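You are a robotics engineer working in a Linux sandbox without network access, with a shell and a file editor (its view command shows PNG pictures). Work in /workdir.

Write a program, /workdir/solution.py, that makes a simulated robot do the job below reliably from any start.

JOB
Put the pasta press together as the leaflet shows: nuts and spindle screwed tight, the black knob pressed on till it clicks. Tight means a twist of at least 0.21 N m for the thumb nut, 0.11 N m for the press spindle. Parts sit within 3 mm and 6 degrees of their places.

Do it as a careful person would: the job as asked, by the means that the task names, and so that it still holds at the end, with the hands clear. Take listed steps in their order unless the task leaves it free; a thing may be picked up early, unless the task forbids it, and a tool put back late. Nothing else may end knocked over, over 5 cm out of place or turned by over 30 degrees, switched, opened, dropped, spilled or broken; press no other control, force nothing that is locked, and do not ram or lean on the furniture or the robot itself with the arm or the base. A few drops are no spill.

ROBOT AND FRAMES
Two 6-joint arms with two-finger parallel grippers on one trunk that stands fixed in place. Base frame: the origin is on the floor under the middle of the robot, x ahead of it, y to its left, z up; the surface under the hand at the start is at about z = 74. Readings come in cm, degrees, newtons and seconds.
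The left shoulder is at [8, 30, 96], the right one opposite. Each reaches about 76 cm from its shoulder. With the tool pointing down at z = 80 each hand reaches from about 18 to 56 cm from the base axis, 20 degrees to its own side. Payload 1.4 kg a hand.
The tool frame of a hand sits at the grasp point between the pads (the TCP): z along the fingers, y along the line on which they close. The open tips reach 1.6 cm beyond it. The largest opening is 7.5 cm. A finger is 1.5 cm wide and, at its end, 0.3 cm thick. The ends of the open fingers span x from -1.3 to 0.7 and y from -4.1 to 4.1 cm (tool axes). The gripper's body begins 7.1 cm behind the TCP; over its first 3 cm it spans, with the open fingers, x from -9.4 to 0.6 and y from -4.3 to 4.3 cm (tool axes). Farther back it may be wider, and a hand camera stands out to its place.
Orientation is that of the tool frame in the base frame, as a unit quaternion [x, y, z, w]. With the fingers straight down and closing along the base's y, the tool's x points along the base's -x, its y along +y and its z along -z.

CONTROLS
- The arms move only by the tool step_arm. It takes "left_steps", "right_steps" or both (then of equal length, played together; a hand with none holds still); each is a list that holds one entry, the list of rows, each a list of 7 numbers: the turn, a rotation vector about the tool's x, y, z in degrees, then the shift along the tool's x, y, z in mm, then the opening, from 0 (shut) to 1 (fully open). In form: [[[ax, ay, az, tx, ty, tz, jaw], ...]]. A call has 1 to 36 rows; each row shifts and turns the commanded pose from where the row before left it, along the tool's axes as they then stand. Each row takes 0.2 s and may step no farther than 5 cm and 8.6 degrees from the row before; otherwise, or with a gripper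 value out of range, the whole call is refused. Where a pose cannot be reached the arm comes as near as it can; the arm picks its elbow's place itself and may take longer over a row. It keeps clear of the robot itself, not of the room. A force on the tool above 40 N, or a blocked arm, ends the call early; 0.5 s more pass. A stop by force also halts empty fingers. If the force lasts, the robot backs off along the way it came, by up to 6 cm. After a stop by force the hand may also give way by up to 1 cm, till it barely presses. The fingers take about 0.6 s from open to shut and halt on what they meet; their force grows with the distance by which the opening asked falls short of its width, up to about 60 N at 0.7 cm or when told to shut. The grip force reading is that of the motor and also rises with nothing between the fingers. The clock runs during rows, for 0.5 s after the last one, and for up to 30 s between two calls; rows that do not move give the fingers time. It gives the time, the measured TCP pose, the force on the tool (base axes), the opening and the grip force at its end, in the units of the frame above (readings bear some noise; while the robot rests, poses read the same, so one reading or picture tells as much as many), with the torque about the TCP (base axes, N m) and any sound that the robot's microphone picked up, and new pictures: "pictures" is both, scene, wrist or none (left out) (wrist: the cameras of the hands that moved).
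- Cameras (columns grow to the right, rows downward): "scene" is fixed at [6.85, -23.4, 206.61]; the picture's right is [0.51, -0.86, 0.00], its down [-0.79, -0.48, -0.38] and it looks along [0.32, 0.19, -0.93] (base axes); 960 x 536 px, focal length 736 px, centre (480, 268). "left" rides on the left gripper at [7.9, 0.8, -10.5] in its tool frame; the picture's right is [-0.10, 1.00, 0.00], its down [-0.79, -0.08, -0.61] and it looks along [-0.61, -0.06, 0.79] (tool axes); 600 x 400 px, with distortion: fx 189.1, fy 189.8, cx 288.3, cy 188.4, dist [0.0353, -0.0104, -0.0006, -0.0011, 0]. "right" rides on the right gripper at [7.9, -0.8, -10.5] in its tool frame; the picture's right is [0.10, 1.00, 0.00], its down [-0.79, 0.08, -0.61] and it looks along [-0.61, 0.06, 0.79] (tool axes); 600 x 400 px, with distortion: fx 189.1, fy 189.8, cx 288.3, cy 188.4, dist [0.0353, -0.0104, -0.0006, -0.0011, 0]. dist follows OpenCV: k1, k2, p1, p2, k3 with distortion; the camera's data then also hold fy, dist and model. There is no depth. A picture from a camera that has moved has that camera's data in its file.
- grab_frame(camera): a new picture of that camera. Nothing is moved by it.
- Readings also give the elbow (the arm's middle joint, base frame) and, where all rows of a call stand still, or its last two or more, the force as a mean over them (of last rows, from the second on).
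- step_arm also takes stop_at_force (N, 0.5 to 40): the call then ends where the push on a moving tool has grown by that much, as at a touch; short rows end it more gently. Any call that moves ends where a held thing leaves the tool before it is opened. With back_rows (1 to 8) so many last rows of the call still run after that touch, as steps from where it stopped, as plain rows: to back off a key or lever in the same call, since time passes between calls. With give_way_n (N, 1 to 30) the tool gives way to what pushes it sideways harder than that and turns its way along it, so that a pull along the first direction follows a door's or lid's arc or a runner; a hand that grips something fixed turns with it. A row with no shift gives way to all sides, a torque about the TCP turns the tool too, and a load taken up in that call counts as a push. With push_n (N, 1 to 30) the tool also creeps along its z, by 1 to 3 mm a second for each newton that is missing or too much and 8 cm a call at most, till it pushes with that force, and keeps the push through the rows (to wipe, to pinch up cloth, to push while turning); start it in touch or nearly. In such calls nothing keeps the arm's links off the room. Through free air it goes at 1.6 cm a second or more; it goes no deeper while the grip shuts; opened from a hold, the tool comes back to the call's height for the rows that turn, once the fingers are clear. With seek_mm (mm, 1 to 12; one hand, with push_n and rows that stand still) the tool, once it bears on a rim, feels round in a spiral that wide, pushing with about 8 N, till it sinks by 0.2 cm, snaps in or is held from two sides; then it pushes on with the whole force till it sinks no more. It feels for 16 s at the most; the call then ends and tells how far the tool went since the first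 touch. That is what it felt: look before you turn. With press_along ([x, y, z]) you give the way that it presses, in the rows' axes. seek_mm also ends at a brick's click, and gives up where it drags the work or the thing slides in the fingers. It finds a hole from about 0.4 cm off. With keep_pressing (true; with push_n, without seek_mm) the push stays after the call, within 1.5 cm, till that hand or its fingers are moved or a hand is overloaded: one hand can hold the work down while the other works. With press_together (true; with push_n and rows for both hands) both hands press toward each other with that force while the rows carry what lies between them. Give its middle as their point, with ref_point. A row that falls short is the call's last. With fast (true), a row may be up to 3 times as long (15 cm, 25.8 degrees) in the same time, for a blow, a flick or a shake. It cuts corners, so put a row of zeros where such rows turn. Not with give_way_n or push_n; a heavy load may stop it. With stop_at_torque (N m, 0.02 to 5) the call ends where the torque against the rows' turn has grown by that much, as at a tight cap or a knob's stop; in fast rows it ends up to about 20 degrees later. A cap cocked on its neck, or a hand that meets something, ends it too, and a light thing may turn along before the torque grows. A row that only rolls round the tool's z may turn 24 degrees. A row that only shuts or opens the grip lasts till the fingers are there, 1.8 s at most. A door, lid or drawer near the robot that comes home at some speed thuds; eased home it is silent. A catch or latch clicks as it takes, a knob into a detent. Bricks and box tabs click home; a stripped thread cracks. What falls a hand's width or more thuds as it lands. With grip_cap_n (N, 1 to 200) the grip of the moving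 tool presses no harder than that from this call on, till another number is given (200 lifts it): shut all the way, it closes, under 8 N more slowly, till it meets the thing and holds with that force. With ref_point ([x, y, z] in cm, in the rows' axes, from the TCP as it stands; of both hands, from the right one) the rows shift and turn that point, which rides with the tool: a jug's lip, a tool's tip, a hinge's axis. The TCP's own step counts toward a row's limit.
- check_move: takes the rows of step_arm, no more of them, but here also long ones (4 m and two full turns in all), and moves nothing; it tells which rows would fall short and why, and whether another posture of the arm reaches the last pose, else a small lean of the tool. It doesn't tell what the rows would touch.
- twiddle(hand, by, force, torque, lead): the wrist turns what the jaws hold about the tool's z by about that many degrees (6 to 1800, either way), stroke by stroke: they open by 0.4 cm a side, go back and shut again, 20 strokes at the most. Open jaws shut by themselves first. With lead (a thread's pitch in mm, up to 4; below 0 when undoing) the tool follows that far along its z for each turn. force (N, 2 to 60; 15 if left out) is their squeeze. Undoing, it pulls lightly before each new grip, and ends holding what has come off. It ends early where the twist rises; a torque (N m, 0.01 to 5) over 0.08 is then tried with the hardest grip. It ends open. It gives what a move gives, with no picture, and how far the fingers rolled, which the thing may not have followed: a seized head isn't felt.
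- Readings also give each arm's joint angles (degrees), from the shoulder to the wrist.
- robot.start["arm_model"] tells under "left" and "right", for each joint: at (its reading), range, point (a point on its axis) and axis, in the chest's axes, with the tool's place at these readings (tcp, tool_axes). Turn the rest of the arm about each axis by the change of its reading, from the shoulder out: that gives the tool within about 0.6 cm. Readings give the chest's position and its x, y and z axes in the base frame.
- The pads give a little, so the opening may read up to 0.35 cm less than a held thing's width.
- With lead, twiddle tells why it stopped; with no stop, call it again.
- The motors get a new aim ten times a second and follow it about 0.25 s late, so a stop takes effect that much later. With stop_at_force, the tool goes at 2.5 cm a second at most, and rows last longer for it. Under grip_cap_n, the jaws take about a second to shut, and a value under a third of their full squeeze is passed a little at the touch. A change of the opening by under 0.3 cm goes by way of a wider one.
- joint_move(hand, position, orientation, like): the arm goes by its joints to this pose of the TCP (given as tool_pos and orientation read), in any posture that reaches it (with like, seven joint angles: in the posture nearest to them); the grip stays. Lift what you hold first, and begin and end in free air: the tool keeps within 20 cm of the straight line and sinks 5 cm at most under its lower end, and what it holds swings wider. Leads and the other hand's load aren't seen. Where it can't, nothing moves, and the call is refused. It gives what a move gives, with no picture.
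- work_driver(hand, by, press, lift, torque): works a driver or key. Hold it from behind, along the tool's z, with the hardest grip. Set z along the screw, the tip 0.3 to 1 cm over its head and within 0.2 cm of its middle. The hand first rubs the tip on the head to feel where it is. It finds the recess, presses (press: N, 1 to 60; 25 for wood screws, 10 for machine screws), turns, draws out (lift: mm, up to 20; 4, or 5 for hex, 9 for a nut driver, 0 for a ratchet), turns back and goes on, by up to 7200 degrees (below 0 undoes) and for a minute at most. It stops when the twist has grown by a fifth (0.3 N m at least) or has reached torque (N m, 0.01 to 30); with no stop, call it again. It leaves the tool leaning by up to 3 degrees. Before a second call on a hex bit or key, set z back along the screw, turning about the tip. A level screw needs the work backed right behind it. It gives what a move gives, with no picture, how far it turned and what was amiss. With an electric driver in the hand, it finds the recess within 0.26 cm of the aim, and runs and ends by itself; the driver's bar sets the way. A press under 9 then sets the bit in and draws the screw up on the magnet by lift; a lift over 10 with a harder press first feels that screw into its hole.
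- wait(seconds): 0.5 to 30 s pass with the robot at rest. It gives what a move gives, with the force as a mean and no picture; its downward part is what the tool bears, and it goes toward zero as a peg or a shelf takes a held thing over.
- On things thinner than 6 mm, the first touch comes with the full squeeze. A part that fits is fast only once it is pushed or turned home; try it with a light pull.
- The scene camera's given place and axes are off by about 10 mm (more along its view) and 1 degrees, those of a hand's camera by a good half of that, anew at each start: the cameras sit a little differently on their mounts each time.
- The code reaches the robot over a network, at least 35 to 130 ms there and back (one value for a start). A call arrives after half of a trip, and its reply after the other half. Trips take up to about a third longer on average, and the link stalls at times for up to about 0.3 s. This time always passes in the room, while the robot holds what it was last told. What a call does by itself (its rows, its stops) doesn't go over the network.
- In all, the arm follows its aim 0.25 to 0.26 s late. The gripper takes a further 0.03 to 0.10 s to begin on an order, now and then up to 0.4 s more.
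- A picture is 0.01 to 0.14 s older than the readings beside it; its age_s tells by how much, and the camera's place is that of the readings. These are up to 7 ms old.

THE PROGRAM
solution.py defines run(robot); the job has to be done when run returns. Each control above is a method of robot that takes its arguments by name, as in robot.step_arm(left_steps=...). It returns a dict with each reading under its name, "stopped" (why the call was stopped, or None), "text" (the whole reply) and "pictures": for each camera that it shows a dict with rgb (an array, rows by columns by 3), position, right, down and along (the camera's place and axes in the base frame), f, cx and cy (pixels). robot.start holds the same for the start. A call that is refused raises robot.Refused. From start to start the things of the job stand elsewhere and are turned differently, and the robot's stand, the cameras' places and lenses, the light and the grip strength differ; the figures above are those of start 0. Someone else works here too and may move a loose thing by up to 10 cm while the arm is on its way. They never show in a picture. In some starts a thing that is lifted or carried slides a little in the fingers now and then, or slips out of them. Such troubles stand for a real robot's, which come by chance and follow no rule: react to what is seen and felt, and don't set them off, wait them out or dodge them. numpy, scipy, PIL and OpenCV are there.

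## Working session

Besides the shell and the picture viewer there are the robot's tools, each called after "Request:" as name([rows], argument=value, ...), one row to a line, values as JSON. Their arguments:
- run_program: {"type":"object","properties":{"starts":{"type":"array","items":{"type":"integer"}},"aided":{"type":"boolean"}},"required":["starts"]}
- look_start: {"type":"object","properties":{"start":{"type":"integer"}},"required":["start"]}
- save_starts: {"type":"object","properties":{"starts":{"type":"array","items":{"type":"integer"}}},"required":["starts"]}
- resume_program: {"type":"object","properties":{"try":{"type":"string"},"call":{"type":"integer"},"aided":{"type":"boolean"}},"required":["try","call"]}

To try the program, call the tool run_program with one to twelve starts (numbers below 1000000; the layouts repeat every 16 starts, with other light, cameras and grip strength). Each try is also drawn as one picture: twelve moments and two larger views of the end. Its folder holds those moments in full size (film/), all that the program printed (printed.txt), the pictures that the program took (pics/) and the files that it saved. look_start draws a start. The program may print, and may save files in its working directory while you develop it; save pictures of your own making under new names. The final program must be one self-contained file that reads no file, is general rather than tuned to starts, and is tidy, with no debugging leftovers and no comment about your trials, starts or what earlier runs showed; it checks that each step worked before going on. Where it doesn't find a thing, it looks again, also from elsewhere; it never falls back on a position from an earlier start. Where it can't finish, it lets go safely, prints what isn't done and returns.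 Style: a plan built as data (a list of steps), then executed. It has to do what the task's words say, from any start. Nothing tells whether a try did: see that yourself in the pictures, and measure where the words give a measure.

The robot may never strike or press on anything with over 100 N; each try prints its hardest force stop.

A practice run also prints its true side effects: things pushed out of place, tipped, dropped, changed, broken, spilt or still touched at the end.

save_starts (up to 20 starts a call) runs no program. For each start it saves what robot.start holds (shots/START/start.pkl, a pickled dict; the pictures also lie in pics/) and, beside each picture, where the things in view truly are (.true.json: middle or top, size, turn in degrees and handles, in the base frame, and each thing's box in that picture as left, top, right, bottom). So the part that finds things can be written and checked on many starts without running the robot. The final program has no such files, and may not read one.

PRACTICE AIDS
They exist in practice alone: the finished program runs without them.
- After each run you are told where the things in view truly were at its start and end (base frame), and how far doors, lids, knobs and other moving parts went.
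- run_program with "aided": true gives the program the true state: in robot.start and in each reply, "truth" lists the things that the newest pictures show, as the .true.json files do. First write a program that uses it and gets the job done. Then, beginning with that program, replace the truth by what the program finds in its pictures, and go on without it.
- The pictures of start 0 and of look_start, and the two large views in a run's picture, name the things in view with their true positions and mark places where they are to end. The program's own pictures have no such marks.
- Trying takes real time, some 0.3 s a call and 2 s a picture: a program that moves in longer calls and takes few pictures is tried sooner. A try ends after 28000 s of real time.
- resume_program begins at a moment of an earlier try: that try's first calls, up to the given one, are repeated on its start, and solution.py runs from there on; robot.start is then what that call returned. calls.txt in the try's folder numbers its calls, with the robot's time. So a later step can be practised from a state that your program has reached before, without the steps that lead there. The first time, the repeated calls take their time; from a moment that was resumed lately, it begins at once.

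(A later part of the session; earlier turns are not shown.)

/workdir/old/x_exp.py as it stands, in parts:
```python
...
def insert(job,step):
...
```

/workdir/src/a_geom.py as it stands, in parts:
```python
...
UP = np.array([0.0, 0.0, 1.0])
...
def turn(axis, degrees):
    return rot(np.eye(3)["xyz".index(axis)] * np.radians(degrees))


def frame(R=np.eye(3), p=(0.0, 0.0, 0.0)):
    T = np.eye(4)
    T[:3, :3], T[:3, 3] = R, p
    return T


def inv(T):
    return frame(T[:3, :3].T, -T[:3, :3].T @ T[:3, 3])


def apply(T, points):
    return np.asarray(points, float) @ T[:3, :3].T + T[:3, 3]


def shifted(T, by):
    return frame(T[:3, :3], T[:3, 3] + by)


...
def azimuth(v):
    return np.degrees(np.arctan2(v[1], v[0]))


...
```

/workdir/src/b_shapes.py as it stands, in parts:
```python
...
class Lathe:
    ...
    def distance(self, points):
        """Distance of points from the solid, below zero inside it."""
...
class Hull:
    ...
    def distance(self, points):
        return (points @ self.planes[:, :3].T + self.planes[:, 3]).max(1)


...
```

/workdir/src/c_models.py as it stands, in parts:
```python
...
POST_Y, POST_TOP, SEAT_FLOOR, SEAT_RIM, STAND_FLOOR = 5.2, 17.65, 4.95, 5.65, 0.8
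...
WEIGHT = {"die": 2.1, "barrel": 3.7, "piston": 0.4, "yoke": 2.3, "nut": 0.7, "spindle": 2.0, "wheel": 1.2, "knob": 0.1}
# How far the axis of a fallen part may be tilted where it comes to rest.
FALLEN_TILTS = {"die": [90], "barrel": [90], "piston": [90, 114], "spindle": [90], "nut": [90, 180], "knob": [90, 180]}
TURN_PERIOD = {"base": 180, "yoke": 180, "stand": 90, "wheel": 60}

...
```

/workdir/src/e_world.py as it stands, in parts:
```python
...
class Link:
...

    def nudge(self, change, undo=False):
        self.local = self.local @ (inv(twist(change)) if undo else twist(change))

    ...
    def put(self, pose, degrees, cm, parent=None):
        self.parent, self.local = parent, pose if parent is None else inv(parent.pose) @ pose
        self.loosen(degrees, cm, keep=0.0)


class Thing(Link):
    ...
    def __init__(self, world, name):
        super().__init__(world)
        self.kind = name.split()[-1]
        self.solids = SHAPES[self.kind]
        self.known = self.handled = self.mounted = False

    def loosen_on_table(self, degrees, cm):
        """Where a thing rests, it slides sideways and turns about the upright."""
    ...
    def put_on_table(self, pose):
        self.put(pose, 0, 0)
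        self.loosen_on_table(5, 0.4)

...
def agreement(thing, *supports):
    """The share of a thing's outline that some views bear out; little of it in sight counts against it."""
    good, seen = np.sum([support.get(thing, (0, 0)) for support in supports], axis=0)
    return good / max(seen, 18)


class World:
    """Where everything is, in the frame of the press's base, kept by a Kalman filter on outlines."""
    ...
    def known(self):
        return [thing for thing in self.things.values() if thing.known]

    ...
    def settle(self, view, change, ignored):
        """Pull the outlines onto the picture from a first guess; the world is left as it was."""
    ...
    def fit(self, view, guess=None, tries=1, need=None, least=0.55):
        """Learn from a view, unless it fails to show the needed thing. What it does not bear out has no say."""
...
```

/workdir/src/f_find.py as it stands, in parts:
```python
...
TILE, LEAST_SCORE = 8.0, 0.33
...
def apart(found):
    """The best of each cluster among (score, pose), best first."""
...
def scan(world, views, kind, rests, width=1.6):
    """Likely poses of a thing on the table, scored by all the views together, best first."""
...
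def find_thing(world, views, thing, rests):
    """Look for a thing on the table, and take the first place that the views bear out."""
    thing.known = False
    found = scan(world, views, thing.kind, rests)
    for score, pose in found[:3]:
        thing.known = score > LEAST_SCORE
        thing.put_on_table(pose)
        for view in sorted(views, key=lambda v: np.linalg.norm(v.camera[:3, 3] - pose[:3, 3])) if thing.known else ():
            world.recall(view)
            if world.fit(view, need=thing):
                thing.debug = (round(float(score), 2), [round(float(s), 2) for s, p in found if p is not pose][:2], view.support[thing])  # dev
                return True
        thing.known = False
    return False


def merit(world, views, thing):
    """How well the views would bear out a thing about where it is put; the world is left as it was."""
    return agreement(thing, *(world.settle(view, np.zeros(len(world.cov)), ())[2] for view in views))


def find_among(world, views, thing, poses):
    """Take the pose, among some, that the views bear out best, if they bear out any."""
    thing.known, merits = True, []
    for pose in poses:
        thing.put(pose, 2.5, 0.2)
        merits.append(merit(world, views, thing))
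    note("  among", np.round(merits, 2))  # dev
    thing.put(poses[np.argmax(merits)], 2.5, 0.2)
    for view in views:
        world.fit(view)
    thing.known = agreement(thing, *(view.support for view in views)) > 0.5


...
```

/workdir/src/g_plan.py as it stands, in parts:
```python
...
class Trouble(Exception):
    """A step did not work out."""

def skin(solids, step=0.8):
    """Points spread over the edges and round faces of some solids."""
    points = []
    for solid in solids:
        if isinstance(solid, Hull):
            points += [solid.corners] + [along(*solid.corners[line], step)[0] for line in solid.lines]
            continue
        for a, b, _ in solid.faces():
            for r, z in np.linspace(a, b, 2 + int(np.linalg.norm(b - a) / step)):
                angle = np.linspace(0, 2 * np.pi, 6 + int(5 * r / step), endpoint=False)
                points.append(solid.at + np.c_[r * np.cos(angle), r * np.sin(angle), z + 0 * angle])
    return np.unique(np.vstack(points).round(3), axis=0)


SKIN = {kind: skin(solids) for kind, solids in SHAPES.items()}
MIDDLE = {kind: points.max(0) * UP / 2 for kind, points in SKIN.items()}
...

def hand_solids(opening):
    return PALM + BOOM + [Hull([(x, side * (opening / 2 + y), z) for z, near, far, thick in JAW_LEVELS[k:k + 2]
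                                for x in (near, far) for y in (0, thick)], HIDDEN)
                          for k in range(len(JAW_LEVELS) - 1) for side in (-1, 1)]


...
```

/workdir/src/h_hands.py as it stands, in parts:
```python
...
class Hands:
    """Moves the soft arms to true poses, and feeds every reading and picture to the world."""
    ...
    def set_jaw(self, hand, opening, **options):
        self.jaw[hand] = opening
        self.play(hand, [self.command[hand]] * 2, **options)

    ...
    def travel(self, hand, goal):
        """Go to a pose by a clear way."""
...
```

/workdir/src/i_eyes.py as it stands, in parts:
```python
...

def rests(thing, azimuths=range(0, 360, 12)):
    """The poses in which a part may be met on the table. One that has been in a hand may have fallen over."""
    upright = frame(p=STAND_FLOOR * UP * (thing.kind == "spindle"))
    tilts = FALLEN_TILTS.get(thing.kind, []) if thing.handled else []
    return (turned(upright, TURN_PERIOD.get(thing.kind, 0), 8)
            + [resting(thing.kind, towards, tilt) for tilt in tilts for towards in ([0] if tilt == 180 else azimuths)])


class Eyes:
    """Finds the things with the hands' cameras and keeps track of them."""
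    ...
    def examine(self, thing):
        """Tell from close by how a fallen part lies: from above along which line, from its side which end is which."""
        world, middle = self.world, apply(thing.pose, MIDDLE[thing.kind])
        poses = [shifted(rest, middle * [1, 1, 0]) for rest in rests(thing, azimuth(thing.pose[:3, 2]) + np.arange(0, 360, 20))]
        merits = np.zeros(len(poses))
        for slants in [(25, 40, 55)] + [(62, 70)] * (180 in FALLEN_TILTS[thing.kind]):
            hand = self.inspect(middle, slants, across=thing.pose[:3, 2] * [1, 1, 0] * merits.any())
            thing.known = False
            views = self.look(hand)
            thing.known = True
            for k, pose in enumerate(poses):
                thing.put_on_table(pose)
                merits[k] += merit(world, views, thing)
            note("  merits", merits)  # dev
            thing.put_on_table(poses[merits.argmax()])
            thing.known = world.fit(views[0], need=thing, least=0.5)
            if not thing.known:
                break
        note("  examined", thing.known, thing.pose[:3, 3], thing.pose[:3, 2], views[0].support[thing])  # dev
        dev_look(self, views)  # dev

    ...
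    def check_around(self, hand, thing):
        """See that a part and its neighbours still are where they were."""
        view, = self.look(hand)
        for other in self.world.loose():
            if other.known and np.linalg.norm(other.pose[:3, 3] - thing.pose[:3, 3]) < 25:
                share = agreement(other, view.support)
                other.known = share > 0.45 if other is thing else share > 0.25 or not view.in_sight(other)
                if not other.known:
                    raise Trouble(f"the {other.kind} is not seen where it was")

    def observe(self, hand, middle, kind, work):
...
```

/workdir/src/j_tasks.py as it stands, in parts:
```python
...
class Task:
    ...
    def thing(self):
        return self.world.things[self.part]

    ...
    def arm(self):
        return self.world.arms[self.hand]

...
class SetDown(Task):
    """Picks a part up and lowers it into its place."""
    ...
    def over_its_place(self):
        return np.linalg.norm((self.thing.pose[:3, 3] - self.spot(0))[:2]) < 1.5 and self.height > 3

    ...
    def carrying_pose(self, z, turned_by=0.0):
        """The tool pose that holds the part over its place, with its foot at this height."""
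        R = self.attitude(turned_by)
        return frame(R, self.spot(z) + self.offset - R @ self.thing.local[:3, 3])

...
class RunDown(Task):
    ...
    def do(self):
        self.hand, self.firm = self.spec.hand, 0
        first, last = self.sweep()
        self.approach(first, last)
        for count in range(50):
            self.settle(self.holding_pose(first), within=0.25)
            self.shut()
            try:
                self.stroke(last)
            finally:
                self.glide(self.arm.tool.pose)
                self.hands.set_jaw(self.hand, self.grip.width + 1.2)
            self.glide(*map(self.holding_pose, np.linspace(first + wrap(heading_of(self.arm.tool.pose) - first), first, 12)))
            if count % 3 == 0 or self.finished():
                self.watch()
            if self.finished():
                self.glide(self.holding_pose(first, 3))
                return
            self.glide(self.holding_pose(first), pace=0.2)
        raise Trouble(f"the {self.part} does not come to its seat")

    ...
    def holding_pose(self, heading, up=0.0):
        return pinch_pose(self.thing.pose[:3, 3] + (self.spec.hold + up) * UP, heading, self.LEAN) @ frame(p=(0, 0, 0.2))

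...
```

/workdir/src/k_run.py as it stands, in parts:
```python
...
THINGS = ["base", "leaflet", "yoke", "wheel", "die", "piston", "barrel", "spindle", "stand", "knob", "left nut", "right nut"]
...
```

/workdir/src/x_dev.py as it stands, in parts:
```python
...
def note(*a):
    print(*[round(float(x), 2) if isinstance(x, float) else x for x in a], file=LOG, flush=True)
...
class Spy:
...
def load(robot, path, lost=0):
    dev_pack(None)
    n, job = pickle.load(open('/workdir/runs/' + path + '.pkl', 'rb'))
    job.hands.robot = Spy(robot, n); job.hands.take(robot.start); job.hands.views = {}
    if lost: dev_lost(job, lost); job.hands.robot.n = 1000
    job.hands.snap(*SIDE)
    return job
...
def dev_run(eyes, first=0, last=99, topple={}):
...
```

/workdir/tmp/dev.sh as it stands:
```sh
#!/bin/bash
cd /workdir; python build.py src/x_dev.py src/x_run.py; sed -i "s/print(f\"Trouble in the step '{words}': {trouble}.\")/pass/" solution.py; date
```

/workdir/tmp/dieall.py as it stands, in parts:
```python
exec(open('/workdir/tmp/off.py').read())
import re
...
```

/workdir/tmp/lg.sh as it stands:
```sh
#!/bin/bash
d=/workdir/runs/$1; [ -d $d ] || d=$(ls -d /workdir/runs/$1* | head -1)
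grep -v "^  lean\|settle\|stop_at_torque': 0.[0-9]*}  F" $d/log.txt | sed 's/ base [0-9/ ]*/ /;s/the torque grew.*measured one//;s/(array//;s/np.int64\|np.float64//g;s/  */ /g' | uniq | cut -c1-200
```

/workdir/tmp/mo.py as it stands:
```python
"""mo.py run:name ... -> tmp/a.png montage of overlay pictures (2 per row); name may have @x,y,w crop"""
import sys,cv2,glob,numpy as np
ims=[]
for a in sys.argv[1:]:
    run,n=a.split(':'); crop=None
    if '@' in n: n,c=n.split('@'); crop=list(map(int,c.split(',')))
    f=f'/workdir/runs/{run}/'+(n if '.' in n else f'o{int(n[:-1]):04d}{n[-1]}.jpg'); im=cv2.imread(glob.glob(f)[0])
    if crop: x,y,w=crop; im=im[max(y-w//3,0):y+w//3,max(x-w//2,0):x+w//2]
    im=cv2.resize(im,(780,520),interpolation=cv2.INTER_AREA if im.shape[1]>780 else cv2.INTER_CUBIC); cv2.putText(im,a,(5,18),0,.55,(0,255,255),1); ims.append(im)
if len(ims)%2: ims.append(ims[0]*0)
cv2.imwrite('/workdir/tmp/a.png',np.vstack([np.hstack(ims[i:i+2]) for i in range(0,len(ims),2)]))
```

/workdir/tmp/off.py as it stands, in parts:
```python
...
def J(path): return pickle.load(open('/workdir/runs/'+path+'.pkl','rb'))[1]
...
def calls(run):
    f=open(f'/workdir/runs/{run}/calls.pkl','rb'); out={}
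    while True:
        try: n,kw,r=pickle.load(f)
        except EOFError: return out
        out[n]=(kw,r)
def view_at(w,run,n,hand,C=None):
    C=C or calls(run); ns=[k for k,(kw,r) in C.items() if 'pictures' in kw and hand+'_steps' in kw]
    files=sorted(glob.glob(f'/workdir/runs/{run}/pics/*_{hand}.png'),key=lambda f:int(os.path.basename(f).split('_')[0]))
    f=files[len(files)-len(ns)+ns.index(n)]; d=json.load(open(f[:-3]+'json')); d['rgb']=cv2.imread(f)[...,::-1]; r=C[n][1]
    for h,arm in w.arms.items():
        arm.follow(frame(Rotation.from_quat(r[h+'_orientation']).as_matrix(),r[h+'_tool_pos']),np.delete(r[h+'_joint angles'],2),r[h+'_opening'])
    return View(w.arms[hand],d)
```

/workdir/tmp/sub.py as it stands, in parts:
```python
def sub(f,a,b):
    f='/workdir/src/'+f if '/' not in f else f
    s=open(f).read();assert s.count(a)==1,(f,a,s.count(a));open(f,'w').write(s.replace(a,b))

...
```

```bash
cd /workdir; tmp/lg.sh 034_start66 | sed -n '/== 5/,$p' | grep -v merits | cut -c1-170 | head -60
```

```text
== 5 set the left nut on its post
 grip 2.72 left 35 -25.0 -14.31 True [-0.57 0. -0.82] [-0.57 0. -0.82]
 #146 look nut [11.32 11.27 0. ] [0. 0.] 78/79 true [11.3 11.2 0. ] 0 -121.0
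 #148 look nut [11.34 11.27 0. ] [0. 0.] 78/78 true [11.3 11.2 0. ] 0 -121.0
 #150 look nut [11.35 11.3 0. ] [0. 0.] 51/78 true [11.3 11.2 0. ] 0 -121.0
 pick error [-0.05 0.01 -0.03 0.8 -0.67 -0.95]
 #153 look nut [11.08 11.32 2.22] [ 0.4 -0.1] 43/64 true [11. 11.2 2.2] 1 -121.0
 #155 {} heard: thud|stopped in row 9 (left hand): the held thing left the tool; the commanded pose is now the measured one F [-3.4, 1.5, -1.1] M [-0.05, 0.03, 0.03] op 0
TROUBLE the nut slipped out of the fingers
 #160 look nut [ 6.09 6.97 19.1 ] [-0.3 0.5] 0/0 0/0 true [ 7.1 8.8 -0.1] 151 8.0
 #163 look nut [ 6.09 6.97 19.1 ] [-0.3 0.5] 0/0 0/0 true [ 7.1 8.8 -0.1] 151 8.0
 #166 look nut [ 6.09 6.97 19.1 ] [-0.3 0.5] 0/0 0/0 true [ 7.1 8.8 -0.1] 151 8.0
 find nut True [7.12 8.73 1.6 ] [ 0. 0. -1.] (0.56, [], ((15), (20)))
 #169 look nut [7.12 8.71 1.6 ] [0. 0.] 0/0 true [ 7.1 8.8 -0.1] 151 8.0
 examined False [6.32 8.71 1.48] [1. 0. 0.] ((44), (89))
 #169 look nut [6.32 8.71 1.48] [57.3 0. ] 44/89 true [ 7.1 8.8 -0.1] 151 8.0
TROUBLE the left nut is nowhere in sight
 #173 look nut [6.32 8.71 1.48] [57.3 0. ] 0/0 0/0 true [ 7.1 8.8 -0.1] 151 8.0
 #176 look nut [6.32 8.71 1.48] [57.3 0. ] 0/0 0/0 true [ 7.1 8.8 -0.1] 151 8.0
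 #179 look nut [6.32 8.71 1.48] [57.3 0. ] 0/0 0/0 true [ 7.1 8.8 -0.1] 151 8.0
 find nut True [7.06 8.75 1.6 ] [ 0. -0. -1.] (0.52, [0.16], ((15), (22)))
 #182 look nut [7.08 8.72 1.6 ] [0. 0.] 0/0 true [ 7.1 8.8 -0.1] 151 8.0
 examined False [6.32 8.99 1.48] [ 0.94 -0.34 0. ] ((44), (89))
 #182 look nut [6.32 8.99 1.48] [ 53.8 -19.6] 44/89 true [ 7.1 8.8 -0.1] 151 8.0
TROUBLE the left nut is nowhere in sight
 #186 look nut [6.32 8.99 1.48] [ 53.8 -19.6] 0/0 0/0 true [ 7.1 8.8 -0.1] 151 8.0
 #189 look nut [6.32 8.99 1.48] [ 53.8 -19.6] 0/0 0/0 true [ 7.1 8.8 -0.1] 151 8.0
 #192 look nut [6.32 8.99 1.48] [ 53.8 -19.6] 0/0 0/0 true [ 7.1 8.8 -0.1] 151 8.0
 find nut True [7.08 8.71 1.6 ] [ 0. -0. -1.] (0.56, [0.36], ((18), (21)))
 #195 look nut [7.07 8.71 1.6 ] [0. 0.] 0/0 true [ 7.1 8.8 -0.1] 151 8.0
 examined False [7.07 8.71 1.6 ] [ 0. 0. -1.] ((36), (74))
 #195 look nut [7.07 8.71 1.6 ] [0. 0.] 36/74 true [ 7.1 8.8 -0.1] 151 8.0
TROUBLE the left nut is nowhere in sight
 #199 look nut [7.07 8.71 1.6 ] [0. 0.] 0/0 0/0 true [ 7.1 8.8 -0.1] 151 8.0
 #202 look nut [7.07 8.71 1.6 ] [0. 0.] 0/0 0/0 true [ 7.1 8.8 -0.1] 151 8.0
 #205 look nut [7.07 8.71 1.6 ] [0. 0.] 0/0 0/0 true [ 7.1 8.8 -0.1] 151 8.0
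 find nut True [7.08 8.69 1.6 ] [ 0. 0. -1.] (0.56, [], ((16), (19)))
 #208 look nut [7.08 8.68 1.6 ] [0. 0.] 0/0 true [ 7.1 8.8 -0.1] 151 8.0
 examined False [6.28 8.68 1.48] [1. 0. 0.] ((43), (89))
 #208 look nut [6.28 8.68 1.48] [57.3 0. ] 43/89 true [ 7.1 8.8 -0.1] 151 8.0
TROUBLE the left nut is nowhere in sight
 #212 look nut [6.28 8.68 1.48] [57.3 0. ] 0/0 0/0 true [ 7.1 8.8 -0.1] 151 8.0
 #215 look nut [6.28 8.68 1.48] [57.3 0. ] 0/0 0/0 true [ 7.1 8.8 -0.1] 151 8.0
 #218 look nut [6.28 8.68 1.48] [57.3 0. ] 0/0 0/0 true [ 7.1 8.8 -0.1] 151 8.0
 find nut True [7.08 8.7 1.6 ] [ 0. -0. -1.] (0.55, [], ((19), (22)))
 #221 look nut [7.09 8.69 1.6 ] [0. 0.] 0/0 true [ 7.1 8.8 -0.1] 151 8.0
 #223 look nut [6.13 9.15 1.48] [ 55.3 -14.8] 0/0 true [ 7.1 8.8 -0.1] 151 8.0
 examined False [6.29 8.69 1.48] [1. 0. 0.] ((4), (89))
 #223 look nut [6.29 8.69 1.48] [57.3 0. ] 4/89 true [ 7.1 8.8 -0.1] 151 8.0
TROUBLE the left nut is nowhere in sight
 #227 look nut [6.29 8.69 1.48] [57.3 0. ] 0/0 0/0 true [ 7.1 8.8 -0.1] 151 8.0
 #230 look nut [6.29 8.69 1.48] [57.3 0. ] 0/0 0/0 true [ 7.1 8.8 -0.1] 151 8.0
 #233 look nut [6.29 8.69 1.48] [57.3 0. ] 0/0 0/0 true [ 7.1 8.8 -0.1] 151 8.0
 find nut True [7.06 8.7 1.6 ] [ 0. 0. -1.] (0.53, [0.51, 0.07], ((17), (22)))
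 #236 look nut [7.08 8.7 1.6 ] [0. 0.] 0/0 true [ 7.1 8.8 -0.1] 151 8.0
 #238 look nut [6.12 9.2 1.48] [ 54.8 -16.7] 0/0 true [ 7.1 8.8 -0.1] 151 8.0
 examined False [6.28 8.7 1.48] [1. 0. 0.] ((6), (79))
 #238 look nut [6.28 8.7 1.48] [57.3 0. ] 6/79 true [ 7.1 8.8 -0.1] 151 8.0
TROUBLE the left nut is nowhere in sight
 #242 look nut [6.28 8.7 1.48] [57.3 0. ] 0/0 0/0 true [ 7.1 8.8 -0.1] 151 8.0
```

```bash
cd /workdir; export OMP_NUM_THREADS=1; python tmp/mo.py 034_start66:169l 034_start66:223l 034_start66:169l@600,560,360 034_start66:223l@600,560,480
```

```text
(no output)
```

View /workdir/tmp/a.png

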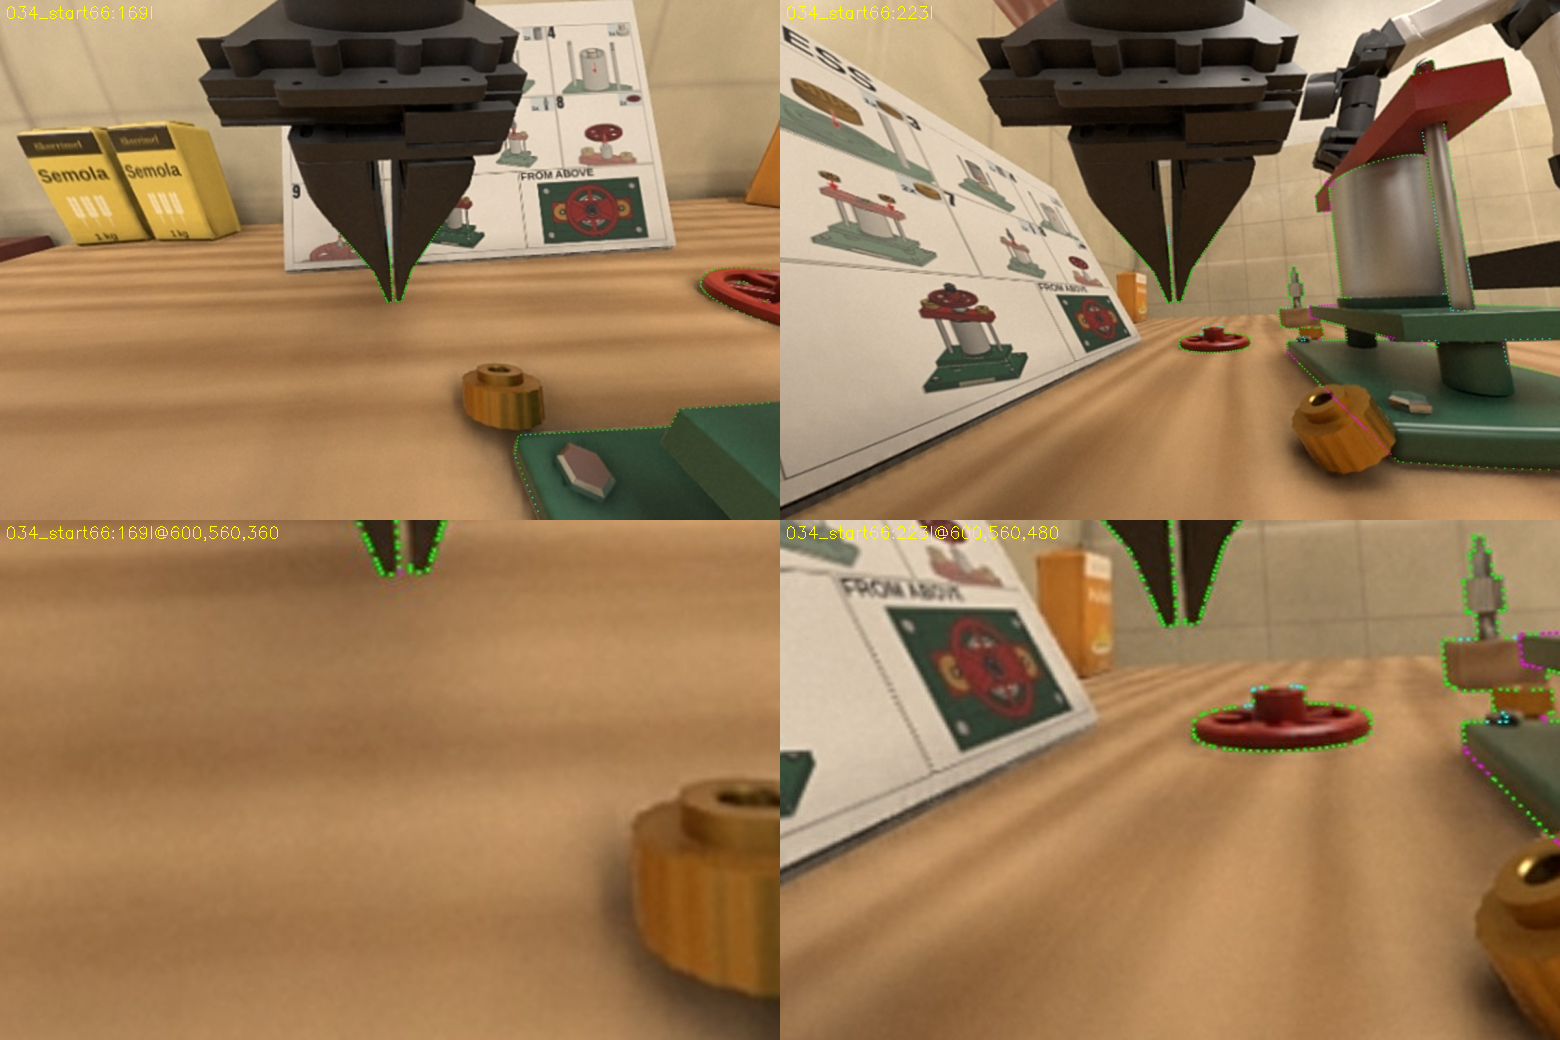

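```bash
cd /workdir; cat tmp/sub.py; python - <<'E'
import sys; sys.path.insert(0,'tmp'); from sub import sub, between
g=open('src/g_plan.py').read()
a=g.index('def skin('); b=g.index('def hand_solids(')
block=g[a:b]
open('src/g_plan.py','w').write(g[:a]+g[b:])
c=open('src/c_models.py').read()
open('src/c_models.py','w').write(c.rstrip('\n')+'\n\n\n'+block.rstrip('\n')+'\n')
sub('src/e_world.py','''        self.known = self.handled = self.mounted = False
''','''        self.known = self.handled = self.mounted = False
        self.missed_at = []
''')
sub('src/e_world.py','''    def nudge(self, change, undo=False):
        for link in self.links:''','''    def gap(self, thing, pose):
        """How far a part at this pose keeps from the other things, below zero where it reaches into one."""
        points = apply(pose, SKIN[thing.kind])
        return min(solid.distance(apply(inv(other.pose), points)).min()
                   for other in self.known() if other is not thing for solid in other.solids)

    def nudge(self, change, undo=False):
        for link in self.links:''')
sub('src/f_find.py','''    """Look for a thing on the table, and take the first place that the views bear out."""
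    thing.known = False
    found = scan(world, views, thing.kind, rests)
    for score, pose in found[:3]:
        thing.known = score > LEAST_SCORE
''','''    """Look for a thing on the table, and take the first place that the views bear out. Where it was missed comes last."""
    thing.known = False
    found = apart((score * 0.75 ** sum(np.linalg.norm(pose[:3, 3] - place) < 2 for place in thing.missed_at), pose)
                  for score, pose in scan(world, views, thing.kind, rests)
                  if score > LEAST_SCORE and world.gap(thing, shifted(pose, 3 * UP)) > -0.5)
    for score, pose in found[:3]:
        thing.known = True
''')
sub('src/f_find.py','''    thing.known = agreement(thing, *(view.support for view in views)) > 0.5
''','''    supports = [view.support for view in views]
    thing.known = agreement(thing, *supports) > 0.5 or max(agreement(thing, support) for support in supports) > 0.65
''')
sub('src/i_eyes.py','''                if not other.known:
                    raise''','''                if not other.known:
                    other.missed_at.append(other.pose[:3, 3])
                    raise''')
sub('src/i_eyes.py','''        merits = np.zeros(len(poses))
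''','''        merits = np.zeros(len(poses))
''')
sub('src/j_tasks.py','''            self.settle(self.holding_pose(first), within=0.25)
''','''            if not self.settle(self.holding_pose(first), within=0.25):
                self.settle(self.holding_pose(first), within=0.25)
''')
E
grep -n "FALLEN_TILTS" src/*.py
```

```text
def sub(f,a,b):
    f='/workdir/src/'+f if '/' not in f else f
    s=open(f).read();assert s.count(a)==1,(f,a,s.count(a));open(f,'w').write(s.replace(a,b))

def between(f,a,b,new):
    f='/workdir/src/'+f; s=open(f).read(); i=s.index(a); j=s.index(b,i) if b else len(s); open(f,'w').write(s[:i]+new+s[j:])
src/c_models.py:33:FALLEN_TILTS = {"die": [90], "barrel": [90], "piston": [90, 114], "spindle": [90], "nut": [90, 180], "knob": [90, 180]}
src/i_eyes.py:17:    tilts = FALLEN_TILTS.get(thing.kind, []) if thing.handled else []
src/i_eyes.py:86:            if thing.known and thing.kind in FALLEN_TILTS:
src/i_eyes.py:94:        for slants in [(25, 40, 55)] + [(62, 70)] * (180 in FALLEN_TILTS[thing.kind]):
```

```bash
cd /workdir; export OMP_NUM_THREADS=1; python - <<'E'
import sys; sys.path.insert(0,'tmp'); from sub import sub, between
sub('i_eyes.py','''def rests(thing, azimuths=range(0, 360, 12)):
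    """The poses in which a part may be met on the table. One that has been in a hand may have fallen over."""
    upright = frame(p=STAND_FLOOR * UP * (thing.kind == "spindle"))
    tilts = FALLEN_TILTS.get(thing.kind, []) if thing.handled else []
''','''def rests(thing, azimuths=range(0, 360, 12), propped=False):
    """The poses in which a part may be met on the table. One that has been in a hand may have fallen over."""
    upright = frame(p=STAND_FLOOR * UP * (thing.kind == "spindle"))
    tilts = FALLEN_TILTS.get(thing.kind, []) * thing.handled + (PROPPED_TILTS if propped else [])
''')
sub('i_eyes.py','''        poses = [shifted(rest, middle * [1, 1, 0]) for rest in rests(thing, azimuth(thing.pose[:3, 2]) + np.arange(0, 360, 20))]
''','''        azimuths = azimuth(thing.pose[:3, 2]) + np.arange(0, 360, 20)
        poses = [shifted(rest, middle * [1, 1, 0]) for rest in rests(thing, azimuths, propped=world.gap(thing, thing.pose) < 0.8)]
''')
sub('c_models.py','''# How far the axis of a fallen part may be tilted where it comes to rest.
''','''# How far the axis of a fallen part may be tilted where it comes to rest, by itself or propped against something.
''')
sub('c_models.py','''TURN_PERIOD =''','''PROPPED_TILTS = [25, 50, 70, 110, 130, 155]
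TURN_PERIOD =''')
E
tmp/dev.sh; cat > tmp/e66.py <<'E'
exec(open('/workdir/tmp/off.py').read())
run='034_start66'; C=calls(run); w=J(run+'/failed').world; t=w.things['left nut']; t.handled=True
t.put(frame(turn('y',180),(7.09,8.69,1.6)),0,0); middle=apply(t.pose,MIDDLE['nut'])
print(w.gap(t,t.pose))
poses=[shifted(r,middle*[1,1,0]) for r in rests(t,np.arange(0,360,20),True)]; merits=np.zeros(len(poses))
for n in (221,223):
    t.known=False; v=view_at(w,run,n,'left',C); w.fit(v); t.known=True; t0=time.time()
    for k,p in enumerate(poses): t.put_on_table(p); merits[k]+=merit(w,[v],t)
    print(time.time()-t0,[(round(merits[k],2),round(np.degrees(np.arccos(poses[k][2,2]))),round(azimuth(poses[k][:3,2]))) for k in np.argsort(-merits)[:8]])
    t.put_on_table(poses[merits.argmax()]); print(w.fit(v,need=t,least=.5),v.support[t],t.pose[:3,2],apply(t.pose,MIDDLE['nut']))
E
python tmp/e66.py | sed 's/np.float64//g'
```

```text
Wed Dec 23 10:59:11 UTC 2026
0.21999999999994824
34.5279426574707 [((0.75), 155, 160), ((0.7), 155, 180), ((0.64), 155, -160), ((0.62), 50, -40), ((0.6), 25, 20), ((0.59), 25, 40), ((0.59), 25, 0), ((0.59), 50, -20)]
True (np.int64(61), np.int64(81)) [-0.42  0.06 -0.91] [7.2  8.82 1.35]
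59.261773109436035 [((1.53), 155, 180), ((1.44), 155, 160), ((1.44), 155, -160), ((1.25), 25, 20), ((1.23), 25, 0), ((1.18), 155, -140), ((1.14), 25, -40), ((1.12), 25, -20)]
True (np.int64(72), np.int64(87)) [-0.42 -0.   -0.91] [7.18 8.83 1.35]
```

```bash
cd /workdir; cat >> src/x_dev.py <<'E'
def dev_drops(counts, near=0.5):
    global ATTEMPTS
    ATTEMPTS = 22
    carry = SetDown.carry
    def dropping(self):
        if counts.get(self.part, 0) <= 0 or self.over_its_place(): return carry(self)
        counts[self.part] -= 1; rng = np.random.default_rng(int(100 * self.hands.reply['time_s']))
        self.offset = np.zeros(3); goal = self.carrying_pose(self.spec.entry + 1.7 + rng.uniform(0, 3))
        goal = shifted(goal, (self.arm.tool.pose[:3, 3] - goal[:3, 3]) * [1, 1, 0] * rng.uniform(0.05, near) + np.r_[rng.normal(0, 1, 2), 0])
        self.hands.travel(self.hand, goal); note('DROP', self.part, self.thing.pose[:3, 3])
        self.hands.gripped[self.hand] = 0; self.hands.set_jaw(self.hand, self.arm.opening + 0.8)
        t = self.thing; t.put(t.pose, 0, 0); t.known = False
        self.hands.set_jaw(self.hand, 0.0); raise Trouble('dropped by the harness')
    SetDown.carry = dropping
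E
python - <<'E'
import sys; sys.path.insert(0,'tmp'); from sub import sub
sub('x_dev.py',"    job.hands.robot = Spy(robot, n); job.hands.take","    for t in job.world.things.values(): vars(t).setdefault('missed_at', [])\n    job.hands.robot = Spy(robot, n); job.hands.take")
E
cat > src/x_run.py <<'E'
def run(robot):
    dev_run(load(robot,'034_start66/s5',5), 5, 7)
E
tmp/dev.sh
```

```text
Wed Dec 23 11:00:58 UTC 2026
```

Request:
resume_program(try="034_start66", call=155, aided=true)

```text
start 66: the program ran to its end; ended at 1195 s after 272 calls; force stops 0; side effects: none; picture: runs/035_start66/film.png
truly, at the start (base frame, cm): pasta die middle [33.2, 1.4, 75.0], turned -78.0 degrees; press barrel middle [39.7, 27.3, 78.2], turned -90.0 degrees; press piston middle [47.0, 21.2, 76.1], turned -108.0 degrees; press yoke middle [40.5, -18.4, 75.1], turned -72.0 degrees; hand wheel middle [63.5, -19.1, 75.1], turned -102.0 degrees; thumb nut middle [61.3, 6.2, 74.8], turned -121.0 degrees; thumb nut middle [50.5, -23.2, 74.8], turned -83.0 degrees; spindle knob middle [43.3, 10.2, 75.0], turned -113.0 degrees
truly, at the end (base frame, cm): press barrel middle [50.1, -5.0, 83.9], turned -140.0 degrees; press yoke middle [50.0, -5.0, 89.3], turned -90.0 degrees; hand wheel middle [63.5, -19.1, 75.1], turned -102.0 degrees; thumb nut middle [50.0, 0.2, 90.8], turned -88.0 degrees; thumb nut middle [50.5, -23.2, 74.8], turned -83.0 degrees; press spindle middle [48.5, -38.0, 80.3], turned -90.0 degrees; spindle knob middle [43.3, 10.2, 75.0], turned -113.0 degrees; leaflet middle [84.2, -0.9, 87.3], turned -89.0 degrees
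done
```

```bash
cd /workdir; tmp/lg.sh 035_start66 | grep -v "merits\|^ [0-9. ]*\]*$" | cut -c1-150 | grep -v "look" | head -50; grep "settle miss" runs/035_start66/log.txt | tail -22 | tr -s ' ' | cut -c1-60 | paste - - ; cat > src/x_run.py <<'E'
def run(robot):
    dev_drops({'left nut':3,'right nut':3})
    dev_run(Eyes(Hands(Spy(robot), World(THINGS))), 0, 9)
E
tmp/dev.sh
```

```text
== 5 set the left nut on its post
 find nut True [7.07 8.76 1.6 ] [ 0. 0. -1.] (0.49, [], ((17), (21)))
 examined True [7.6 8.78 2.08] [-0.42 -0.02 -0.91] ((61), (80))
 grip 11.81 left -115 -29.96 -110.9 False [-0.68 -0.24 -0.7 ] [ 0.42 0. -0.91]
TROUBLE the nut is not seen where it was
 find nut True [6.13 9.92 1.48] [ 0.47 -0.88 0. ] (0.48, [0.45], ((15), (23)))
 examined True [7.52 8.78 2.08] [-0.42 0. -0.91] ((45), (56))
 grip 12.12 left -120 -57.6 88.94 False [-0.68 -0.37 -0.64] [ 0.5 0. -0.87]
 pick error [-0.12 -0.08 0.22 -1.67 -0.04 -0.29]
 examined True [-12.61 29.38 1.48] [ 0.01 -1. 0. ] ((41), (46))
TROUBLE the left nut lay so that it had to be turned first
 grip 3.67 left 65 -89.63 -14.4 True [ 0.42 -0. -0.91] [-0.91 0. -0.42]
 pick error [ 0.16 0.03 -0. 1.22 -1.02 -0.13]
 #1076 {} heard: thud|stopped in row 15 (left hand): the held thing left the tool; the commanded pose is now the measured one F [-0.1, 0.6, 0.8] M [-0
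TROUBLE the nut slipped out of the fingers
 find nut True [-6.96 26.04 1.6 ] [ 0. -0. -1.] (0.8, [], ((31), (34)))
 examined True [-6.97 26.08 1.6 ] [ 0. 0. -1.] ((62), (62))
 grip 12.08 right -135 55.0 -248.98 False [-0.71 -0. -0.71] [ 0.57 0. -0.82]
 pick error [0.02 0.62 0.09 4.52 0.08 0.73]
 examined True [-14.12 -18.46 1.48] [ 0.3 -0.95 0. ] ((41), (48))
TROUBLE the left nut lay so that it had to be turned first
 grip 3.77 right 70 -72.73 34.63 True [ 0.34 0. -0.94] [-0.94 0. -0.34]
 pick error [ 0.08 0.08 0.03 0.76 -1.46 0.43]
 enter [ 0.09 5.05 16.99] [-0.6, 0.0, 0.7]
 enter [ 0.02 5.24 16.96] [-0.4, -0.1, 0.1]
 among [0.86 0.84 0.05 0.88]
 seen True [-0.01 5.23 16.75] [-0.55 -0.28]
SAVED s6 call 1147 t 884.6
== 6 run the left nut down
 sweep 25.57 -94.43
 stroke 2068 0.09 B0.11
 stroke 1948 0.08 B0.06
 stroke 1828 0.07 B0.07
 stroke 1707 0.07 B0.07
 stroke 1586 0.08 B0.11
 stroke 1466 0.07 B0.05
 stroke 1346 0.08 B0.10
 stroke 1225 0.07 B0.03
 stroke 1105 0.08 B0.08
 stroke 985 0.08 B0.09
 stroke 865 0.08 B0.07
 stroke 745 0.07 B0.03
 stroke 625 0.07 B0.06
 stroke 504 0.07 B0.12
 stroke 383 0.07 B0.05
 stroke 263 0.07 B0.04
 stroke 143 0.07 B0.03
 stroke 23 0.07 B0.01 S0.02 S0.08
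SAVED s7 call 1272 t 1195.3
 settle miss 1.0 [ 1.26 1.04 -3.41] [ 0.01 0.67 -0.04]	 settle miss 1.0 [-1.92 0.43 -1.64] [-0.36 0.22 0.01]
 settle miss 1.0 [-1.16 -1.27 -1.78] [0.04 0.08 0.03]	 settle miss 1.0 [ 1.78 -0.93 3.28] [ 0. -0.34 0.03]
 settle miss 1.0 [-0.51 3.67 -0.16] [ 0.04 -0.01 -0.13]	 settle miss 1.0 [1.57 3.45 0.75] [ 0.16 0.59 -0.28]
 settle miss 1.0 [-0.12 -1.72 0.51] [ 0.18 -0.38 0.25]	 settle miss 1.0 [0.54 2.5 3.36] [ 0.08 -0.45 -0.09]
 settle miss 0.15 [-2.37 -0.14 1.16] [-0.21 -0.02 -0.17]	 settle miss 0.15 [-1.66 -2.07 -3.83] [0.03 0.63 0.09]
 settle miss 1.0 [-1.37 4.77 -3.08] [ 0.02 0.13 -0.25]	 settle miss 1.0 [ 3.95 1.62 -2.2 ] [-0.46 -0.4 0.18]
 settle miss 1.0 [ 3.23 -1.11 -0.14] [ 0.04 -0.23 0.14]	 settle miss 1.0 [ 1.09 -0.42 0.92] [-0.28 0.4 -0.02]
 settle miss 0.15 [-1.36 -0.66 0.35] [-0.1 0.08 -0.04]	 settle miss 0.15 [-1.63 0.41 -0.1 ] [0.09 0.07 0.03]
 settle miss 1.0 [ 0.31 -2.05 -0.56] [ 0.11 -0.16 0.27]	 settle miss 1.0 [2.69 1.6 3.01] [-0.49 0.65 -0.17]
 settle miss 0.15 [-0.44 -0.59 -0.28] [ 0.13 -0.18 -0.08]	 settle miss 0.15 [0.07 0.04 0.99] [ 0.02 -0.11 -0.27]
 settle miss 1.0 [ 1.57 -3.2 1.08] [ 0.04 -0.09 0.24]	 settle miss 1.0 [ 0.26 -0.61 -3.18] [-0.27 0.42 0.52]
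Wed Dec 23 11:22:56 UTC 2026
```

Request:
run_program(starts=[1,4,7,10,13,14], aided=true)

```text
start 1: the program ran to its end; ended at 4064 s after 1404 calls; force stops 0; side effects: pp nut1 was dropped, not set down; pp nut0 was dropped, not set down; picture: runs/036_start1/film.png
truly, at the start (base frame, cm): pasta die middle [34.7, -0.3, 75.0], turned -82.0 degrees; press barrel middle [39.7, 27.7, 78.2], turned -124.0 degrees; press piston middle [48.6, 21.4, 76.1], turned -98.0 degrees; press yoke middle [35.7, -13.5, 75.1], turned -71.0 degrees; hand wheel middle [43.4, -27.5, 75.1], turned -89.0 degrees; thumb nut middle [41.1, 8.5, 74.8], turned -125.0 degrees; thumb nut middle [51.6, -19.6, 74.8], turned -77.0 degrees; spindle knob middle [47.6, 7.3, 75.0], turned -81.0 degrees
truly, at the end (base frame, cm): press barrel middle [50.0, -5.0, 83.9], turned -70.0 degrees; press piston middle [50.1, -5.0, 83.1], turned -87.0 degrees; press yoke middle [50.0, -5.0, 89.3], turned -90.0 degrees; hand wheel middle [43.4, -27.5, 75.1], turned -89.0 degrees; thumb nut middle [48.1, 3.9, 76.2], turned -125.0 degrees; thumb nut middle [50.0, 0.2, 90.8], turned -131.0 degrees; press spindle middle [48.5, -38.0, 80.3], turned -90.0 degrees; spindle knob middle [47.6, 7.3, 75.0], turned -81.0 degrees
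FAILED set the right nut on its post

start 4: the program ran to its end; ended at 3133 s after 1071 calls; force stops 0; side effects: pp nut0 was dropped, not set down; pp nut1 was dropped, not set down; picture: runs/036_start4/film.png
truly, at the start (base frame, cm): pasta die middle [39.3, 7.0, 75.0], turned -73.0 degrees; press barrel middle [47.0, 30.2, 78.2], turned -125.0 degrees; press piston middle [45.6, 18.3, 76.1], turned -124.0 degrees; press yoke middle [43.6, -22.4, 75.1], turned -58.0 degrees; hand wheel middle [63.6, -21.4, 75.1], turned -110.0 degrees; thumb nut middle [48.7, 8.2, 74.8], turned -81.0 degrees; thumb nut middle [53.0, -23.9, 74.8], turned -101.0 degrees; spindle knob middle [53.6, 7.1, 75.0], turned -79.0 degrees; leaflet middle [75.4, 9.0, 87.3], turned -92.0 degrees
truly, at the end (base frame, cm): press barrel middle [50.0, -5.0, 83.9], turned -164.0 degrees; press piston middle [50.0, -4.9, 83.1], turned -109.0 degrees; press yoke middle [50.0, -5.0, 89.3], turned 91.0 degrees; hand wheel middle [63.6, -21.4, 75.1], turned -110.0 degrees; thumb nut middle [50.9, 3.5, 76.2], turned -68.0 degrees; thumb nut middle [50.0, 0.2, 90.8], turned 143.0 degrees; press spindle middle [48.5, -38.0, 80.3], turned -90.0 degrees; spindle knob middle [53.6, 7.1, 75.0], turned -79.0 degrees
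FAILED set the right nut on its post

start 7: the program ran to its end; ended at 2127 s after 529 calls; force stops 7, the hardest at 43 N; side effects: none; picture: runs/036_start7/film.png
truly, at the start (base frame, cm): pasta die middle [34.6, -1.2, 75.0], turned -113.0 degrees; press barrel middle [54.8, 25.9, 78.2], turned -54.0 degrees; press piston middle [41.1, 13.3, 76.1], turned -75.0 degrees; press yoke middle [39.9, -18.8, 75.1], turned -69.0 degrees; hand wheel middle [64.2, -26.5, 75.1], turned -101.0 degrees; thumb nut middle [51.3, 11.3, 74.8], turned -114.0 degrees; thumb nut middle [51.1, -22.6, 74.8], turned -54.0 degrees; press spindle middle [48.5, -38.0, 80.3], turned -90.0 degrees; spindle knob middle [56.6, 14.6, 75.0], turned -86.0 degrees; leaflet middle [76.0, 5.7, 87.3], turned -73.0 degrees
truly, at the end (base frame, cm): press barrel middle [50.1, -5.0, 83.9], turned -49.0 degrees; press piston middle [50.1, -5.0, 83.1], turned -51.0 degrees; press yoke middle [50.0, -5.1, 89.3], turned 90.0 degrees; hand wheel middle [64.2, -26.5, 75.1], turned -101.0 degrees; thumb nut middle [49.7, 3.9, 76.2], turned -103.0 degrees; thumb nut middle [48.8, -2.3, 90.8], turned -7.0 degrees; press spindle middle [48.5, -38.0, 80.3], turned -90.0 degrees; spindle knob middle [55.7, 24.3, 75.0], turned -89.0 degrees
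FAILED set the left nut on its post

start 10: the program ran to its end; ended at 1679 s after 445 calls; force stops 4, the hardest at 41 N; side effects: none; picture: runs/036_start10/film.png
truly, at the start (base frame, cm): pasta die middle [40.7, 9.2, 75.0], turned -124.0 degrees; press barrel middle [56.2, 23.9, 78.2], turned -76.0 degrees; press piston middle [49.6, 10.5, 76.1], turned -93.0 degrees; press yoke middle [44.3, -25.9, 75.1], turned -122.0 degrees; hand wheel middle [57.0, -26.9, 75.1], turned -92.0 degrees; thumb nut middle [56.0, 9.5, 74.8], turned -75.0 degrees; thumb nut middle [62.9, -12.7, 74.8], turned -76.0 degrees; press spindle middle [48.5, -38.0, 80.3], turned -90.0 degrees; spindle knob middle [57.5, 17.8, 75.0], turned -86.0 degrees
truly, at the end (base frame, cm): press barrel middle [50.0, -5.0, 83.9], turned -71.0 degrees; press piston middle [50.0, -4.9, 83.1], turned -68.0 degrees; press yoke middle [50.0, -5.0, 89.5], turned -89.0 degrees; hand wheel middle [57.0, -26.9, 75.1], turned -92.0 degrees; thumb nut middle [36.5, 13.5, 74.8], turned 11.0 degrees; thumb nut middle [62.9, -12.7, 74.8], turned -76.0 degrees; press spindle middle [48.5, -38.0, 80.3], turned -90.0 degrees; spindle knob middle [57.5, 17.8, 75.0], turned -86.0 degrees
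FAILED set the left nut on its post

start 13: the program ran to its end; ended at 1681 s after 636 calls; force stops 0; side effects: pp nut0 was dropped, not set down; pp nut1 was dropped, not set down; picture: runs/036_start13/film.png
truly, at the start (base frame, cm): pasta die middle [47.1, 15.0, 75.0], turned -90.0 degrees; press barrel middle [48.6, 33.0, 78.2], turned -77.0 degrees; press piston middle [38.8, 11.6, 76.1], turned -80.0 degrees; press yoke middle [33.5, -15.4, 75.1], turned -106.0 degrees; hand wheel middle [44.7, -18.9, 75.1], turned -101.0 degrees; thumb nut middle [58.8, 11.0, 74.8], turned -66.0 degrees; thumb nut middle [53.7, -14.7, 74.8], turned -92.0 degrees; press spindle middle [48.5, -33.0, 80.3], turned -90.0 degrees; spindle knob middle [65.7, 20.5, 75.0], turned -100.0 degrees
truly, at the end (base frame, cm): press barrel middle [50.1, 0.1, 83.9], turned -83.0 degrees; press piston middle [50.1, 0.0, 83.1], turned -49.0 degrees; press yoke middle [50.0, 0.0, 89.3], turned -91.0 degrees; hand wheel middle [44.7, -18.9, 75.1], turned -101.0 degrees; thumb nut middle [50.0, 5.2, 90.8], turned -54.0 degrees; thumb nut middle [32.3, -30.5, 75.4], turned -170.0 degrees; press spindle middle [48.5, -33.0, 80.3], turned -90.0 degrees; spindle knob middle [65.7, 20.5, 75.0], turned -100.0 degrees
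FAILED set the right nut on its post

start 14: the program ran to its end; ended at 1812 s after 730 calls; force stops 0; side effects: pp nut1 was dropped, not set down; pp nut0 was dropped, not set down; picture: runs/036_start14/film.png
truly, at the start (base frame, cm): pasta die middle [34.8, -0.8, 75.0], turned -70.0 degrees; press barrel middle [58.6, 27.7, 78.2], turned -62.0 degrees; press piston middle [42.0, 19.1, 76.1], turned -56.0 degrees; press yoke middle [39.9, -27.5, 75.1], turned -127.0 degrees; hand wheel middle [63.6, -17.0, 75.1], turned -57.0 degrees; thumb nut middle [44.6, 12.1, 74.8], turned -86.0 degrees; thumb nut middle [51.6, -23.6, 74.8], turned -108.0 degrees; spindle knob middle [53.3, 12.4, 75.0], turned -109.0 degrees
truly, at the end (base frame, cm): press barrel middle [50.0, -5.0, 83.9], turned -52.0 degrees; press piston middle [49.9, -5.0, 83.1], turned -41.0 degrees; press yoke middle [50.0, -5.1, 89.3], turned -90.0 degrees; hand wheel middle [63.6, -17.0, 75.1], turned -57.0 degrees; thumb nut middle [50.0, 0.2, 90.8], turned 154.0 degrees; thumb nut middle [50.0, -10.2, 90.8], turned -140.0 degrees; press spindle middle [48.5, -38.0, 80.3], turned -90.0 degrees; spindle knob middle [64.7, 22.5, 75.0], turned -19.0 degrees; leaflet middle [86.5, -17.0, 87.3], turned -94.0 degrees
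done
```

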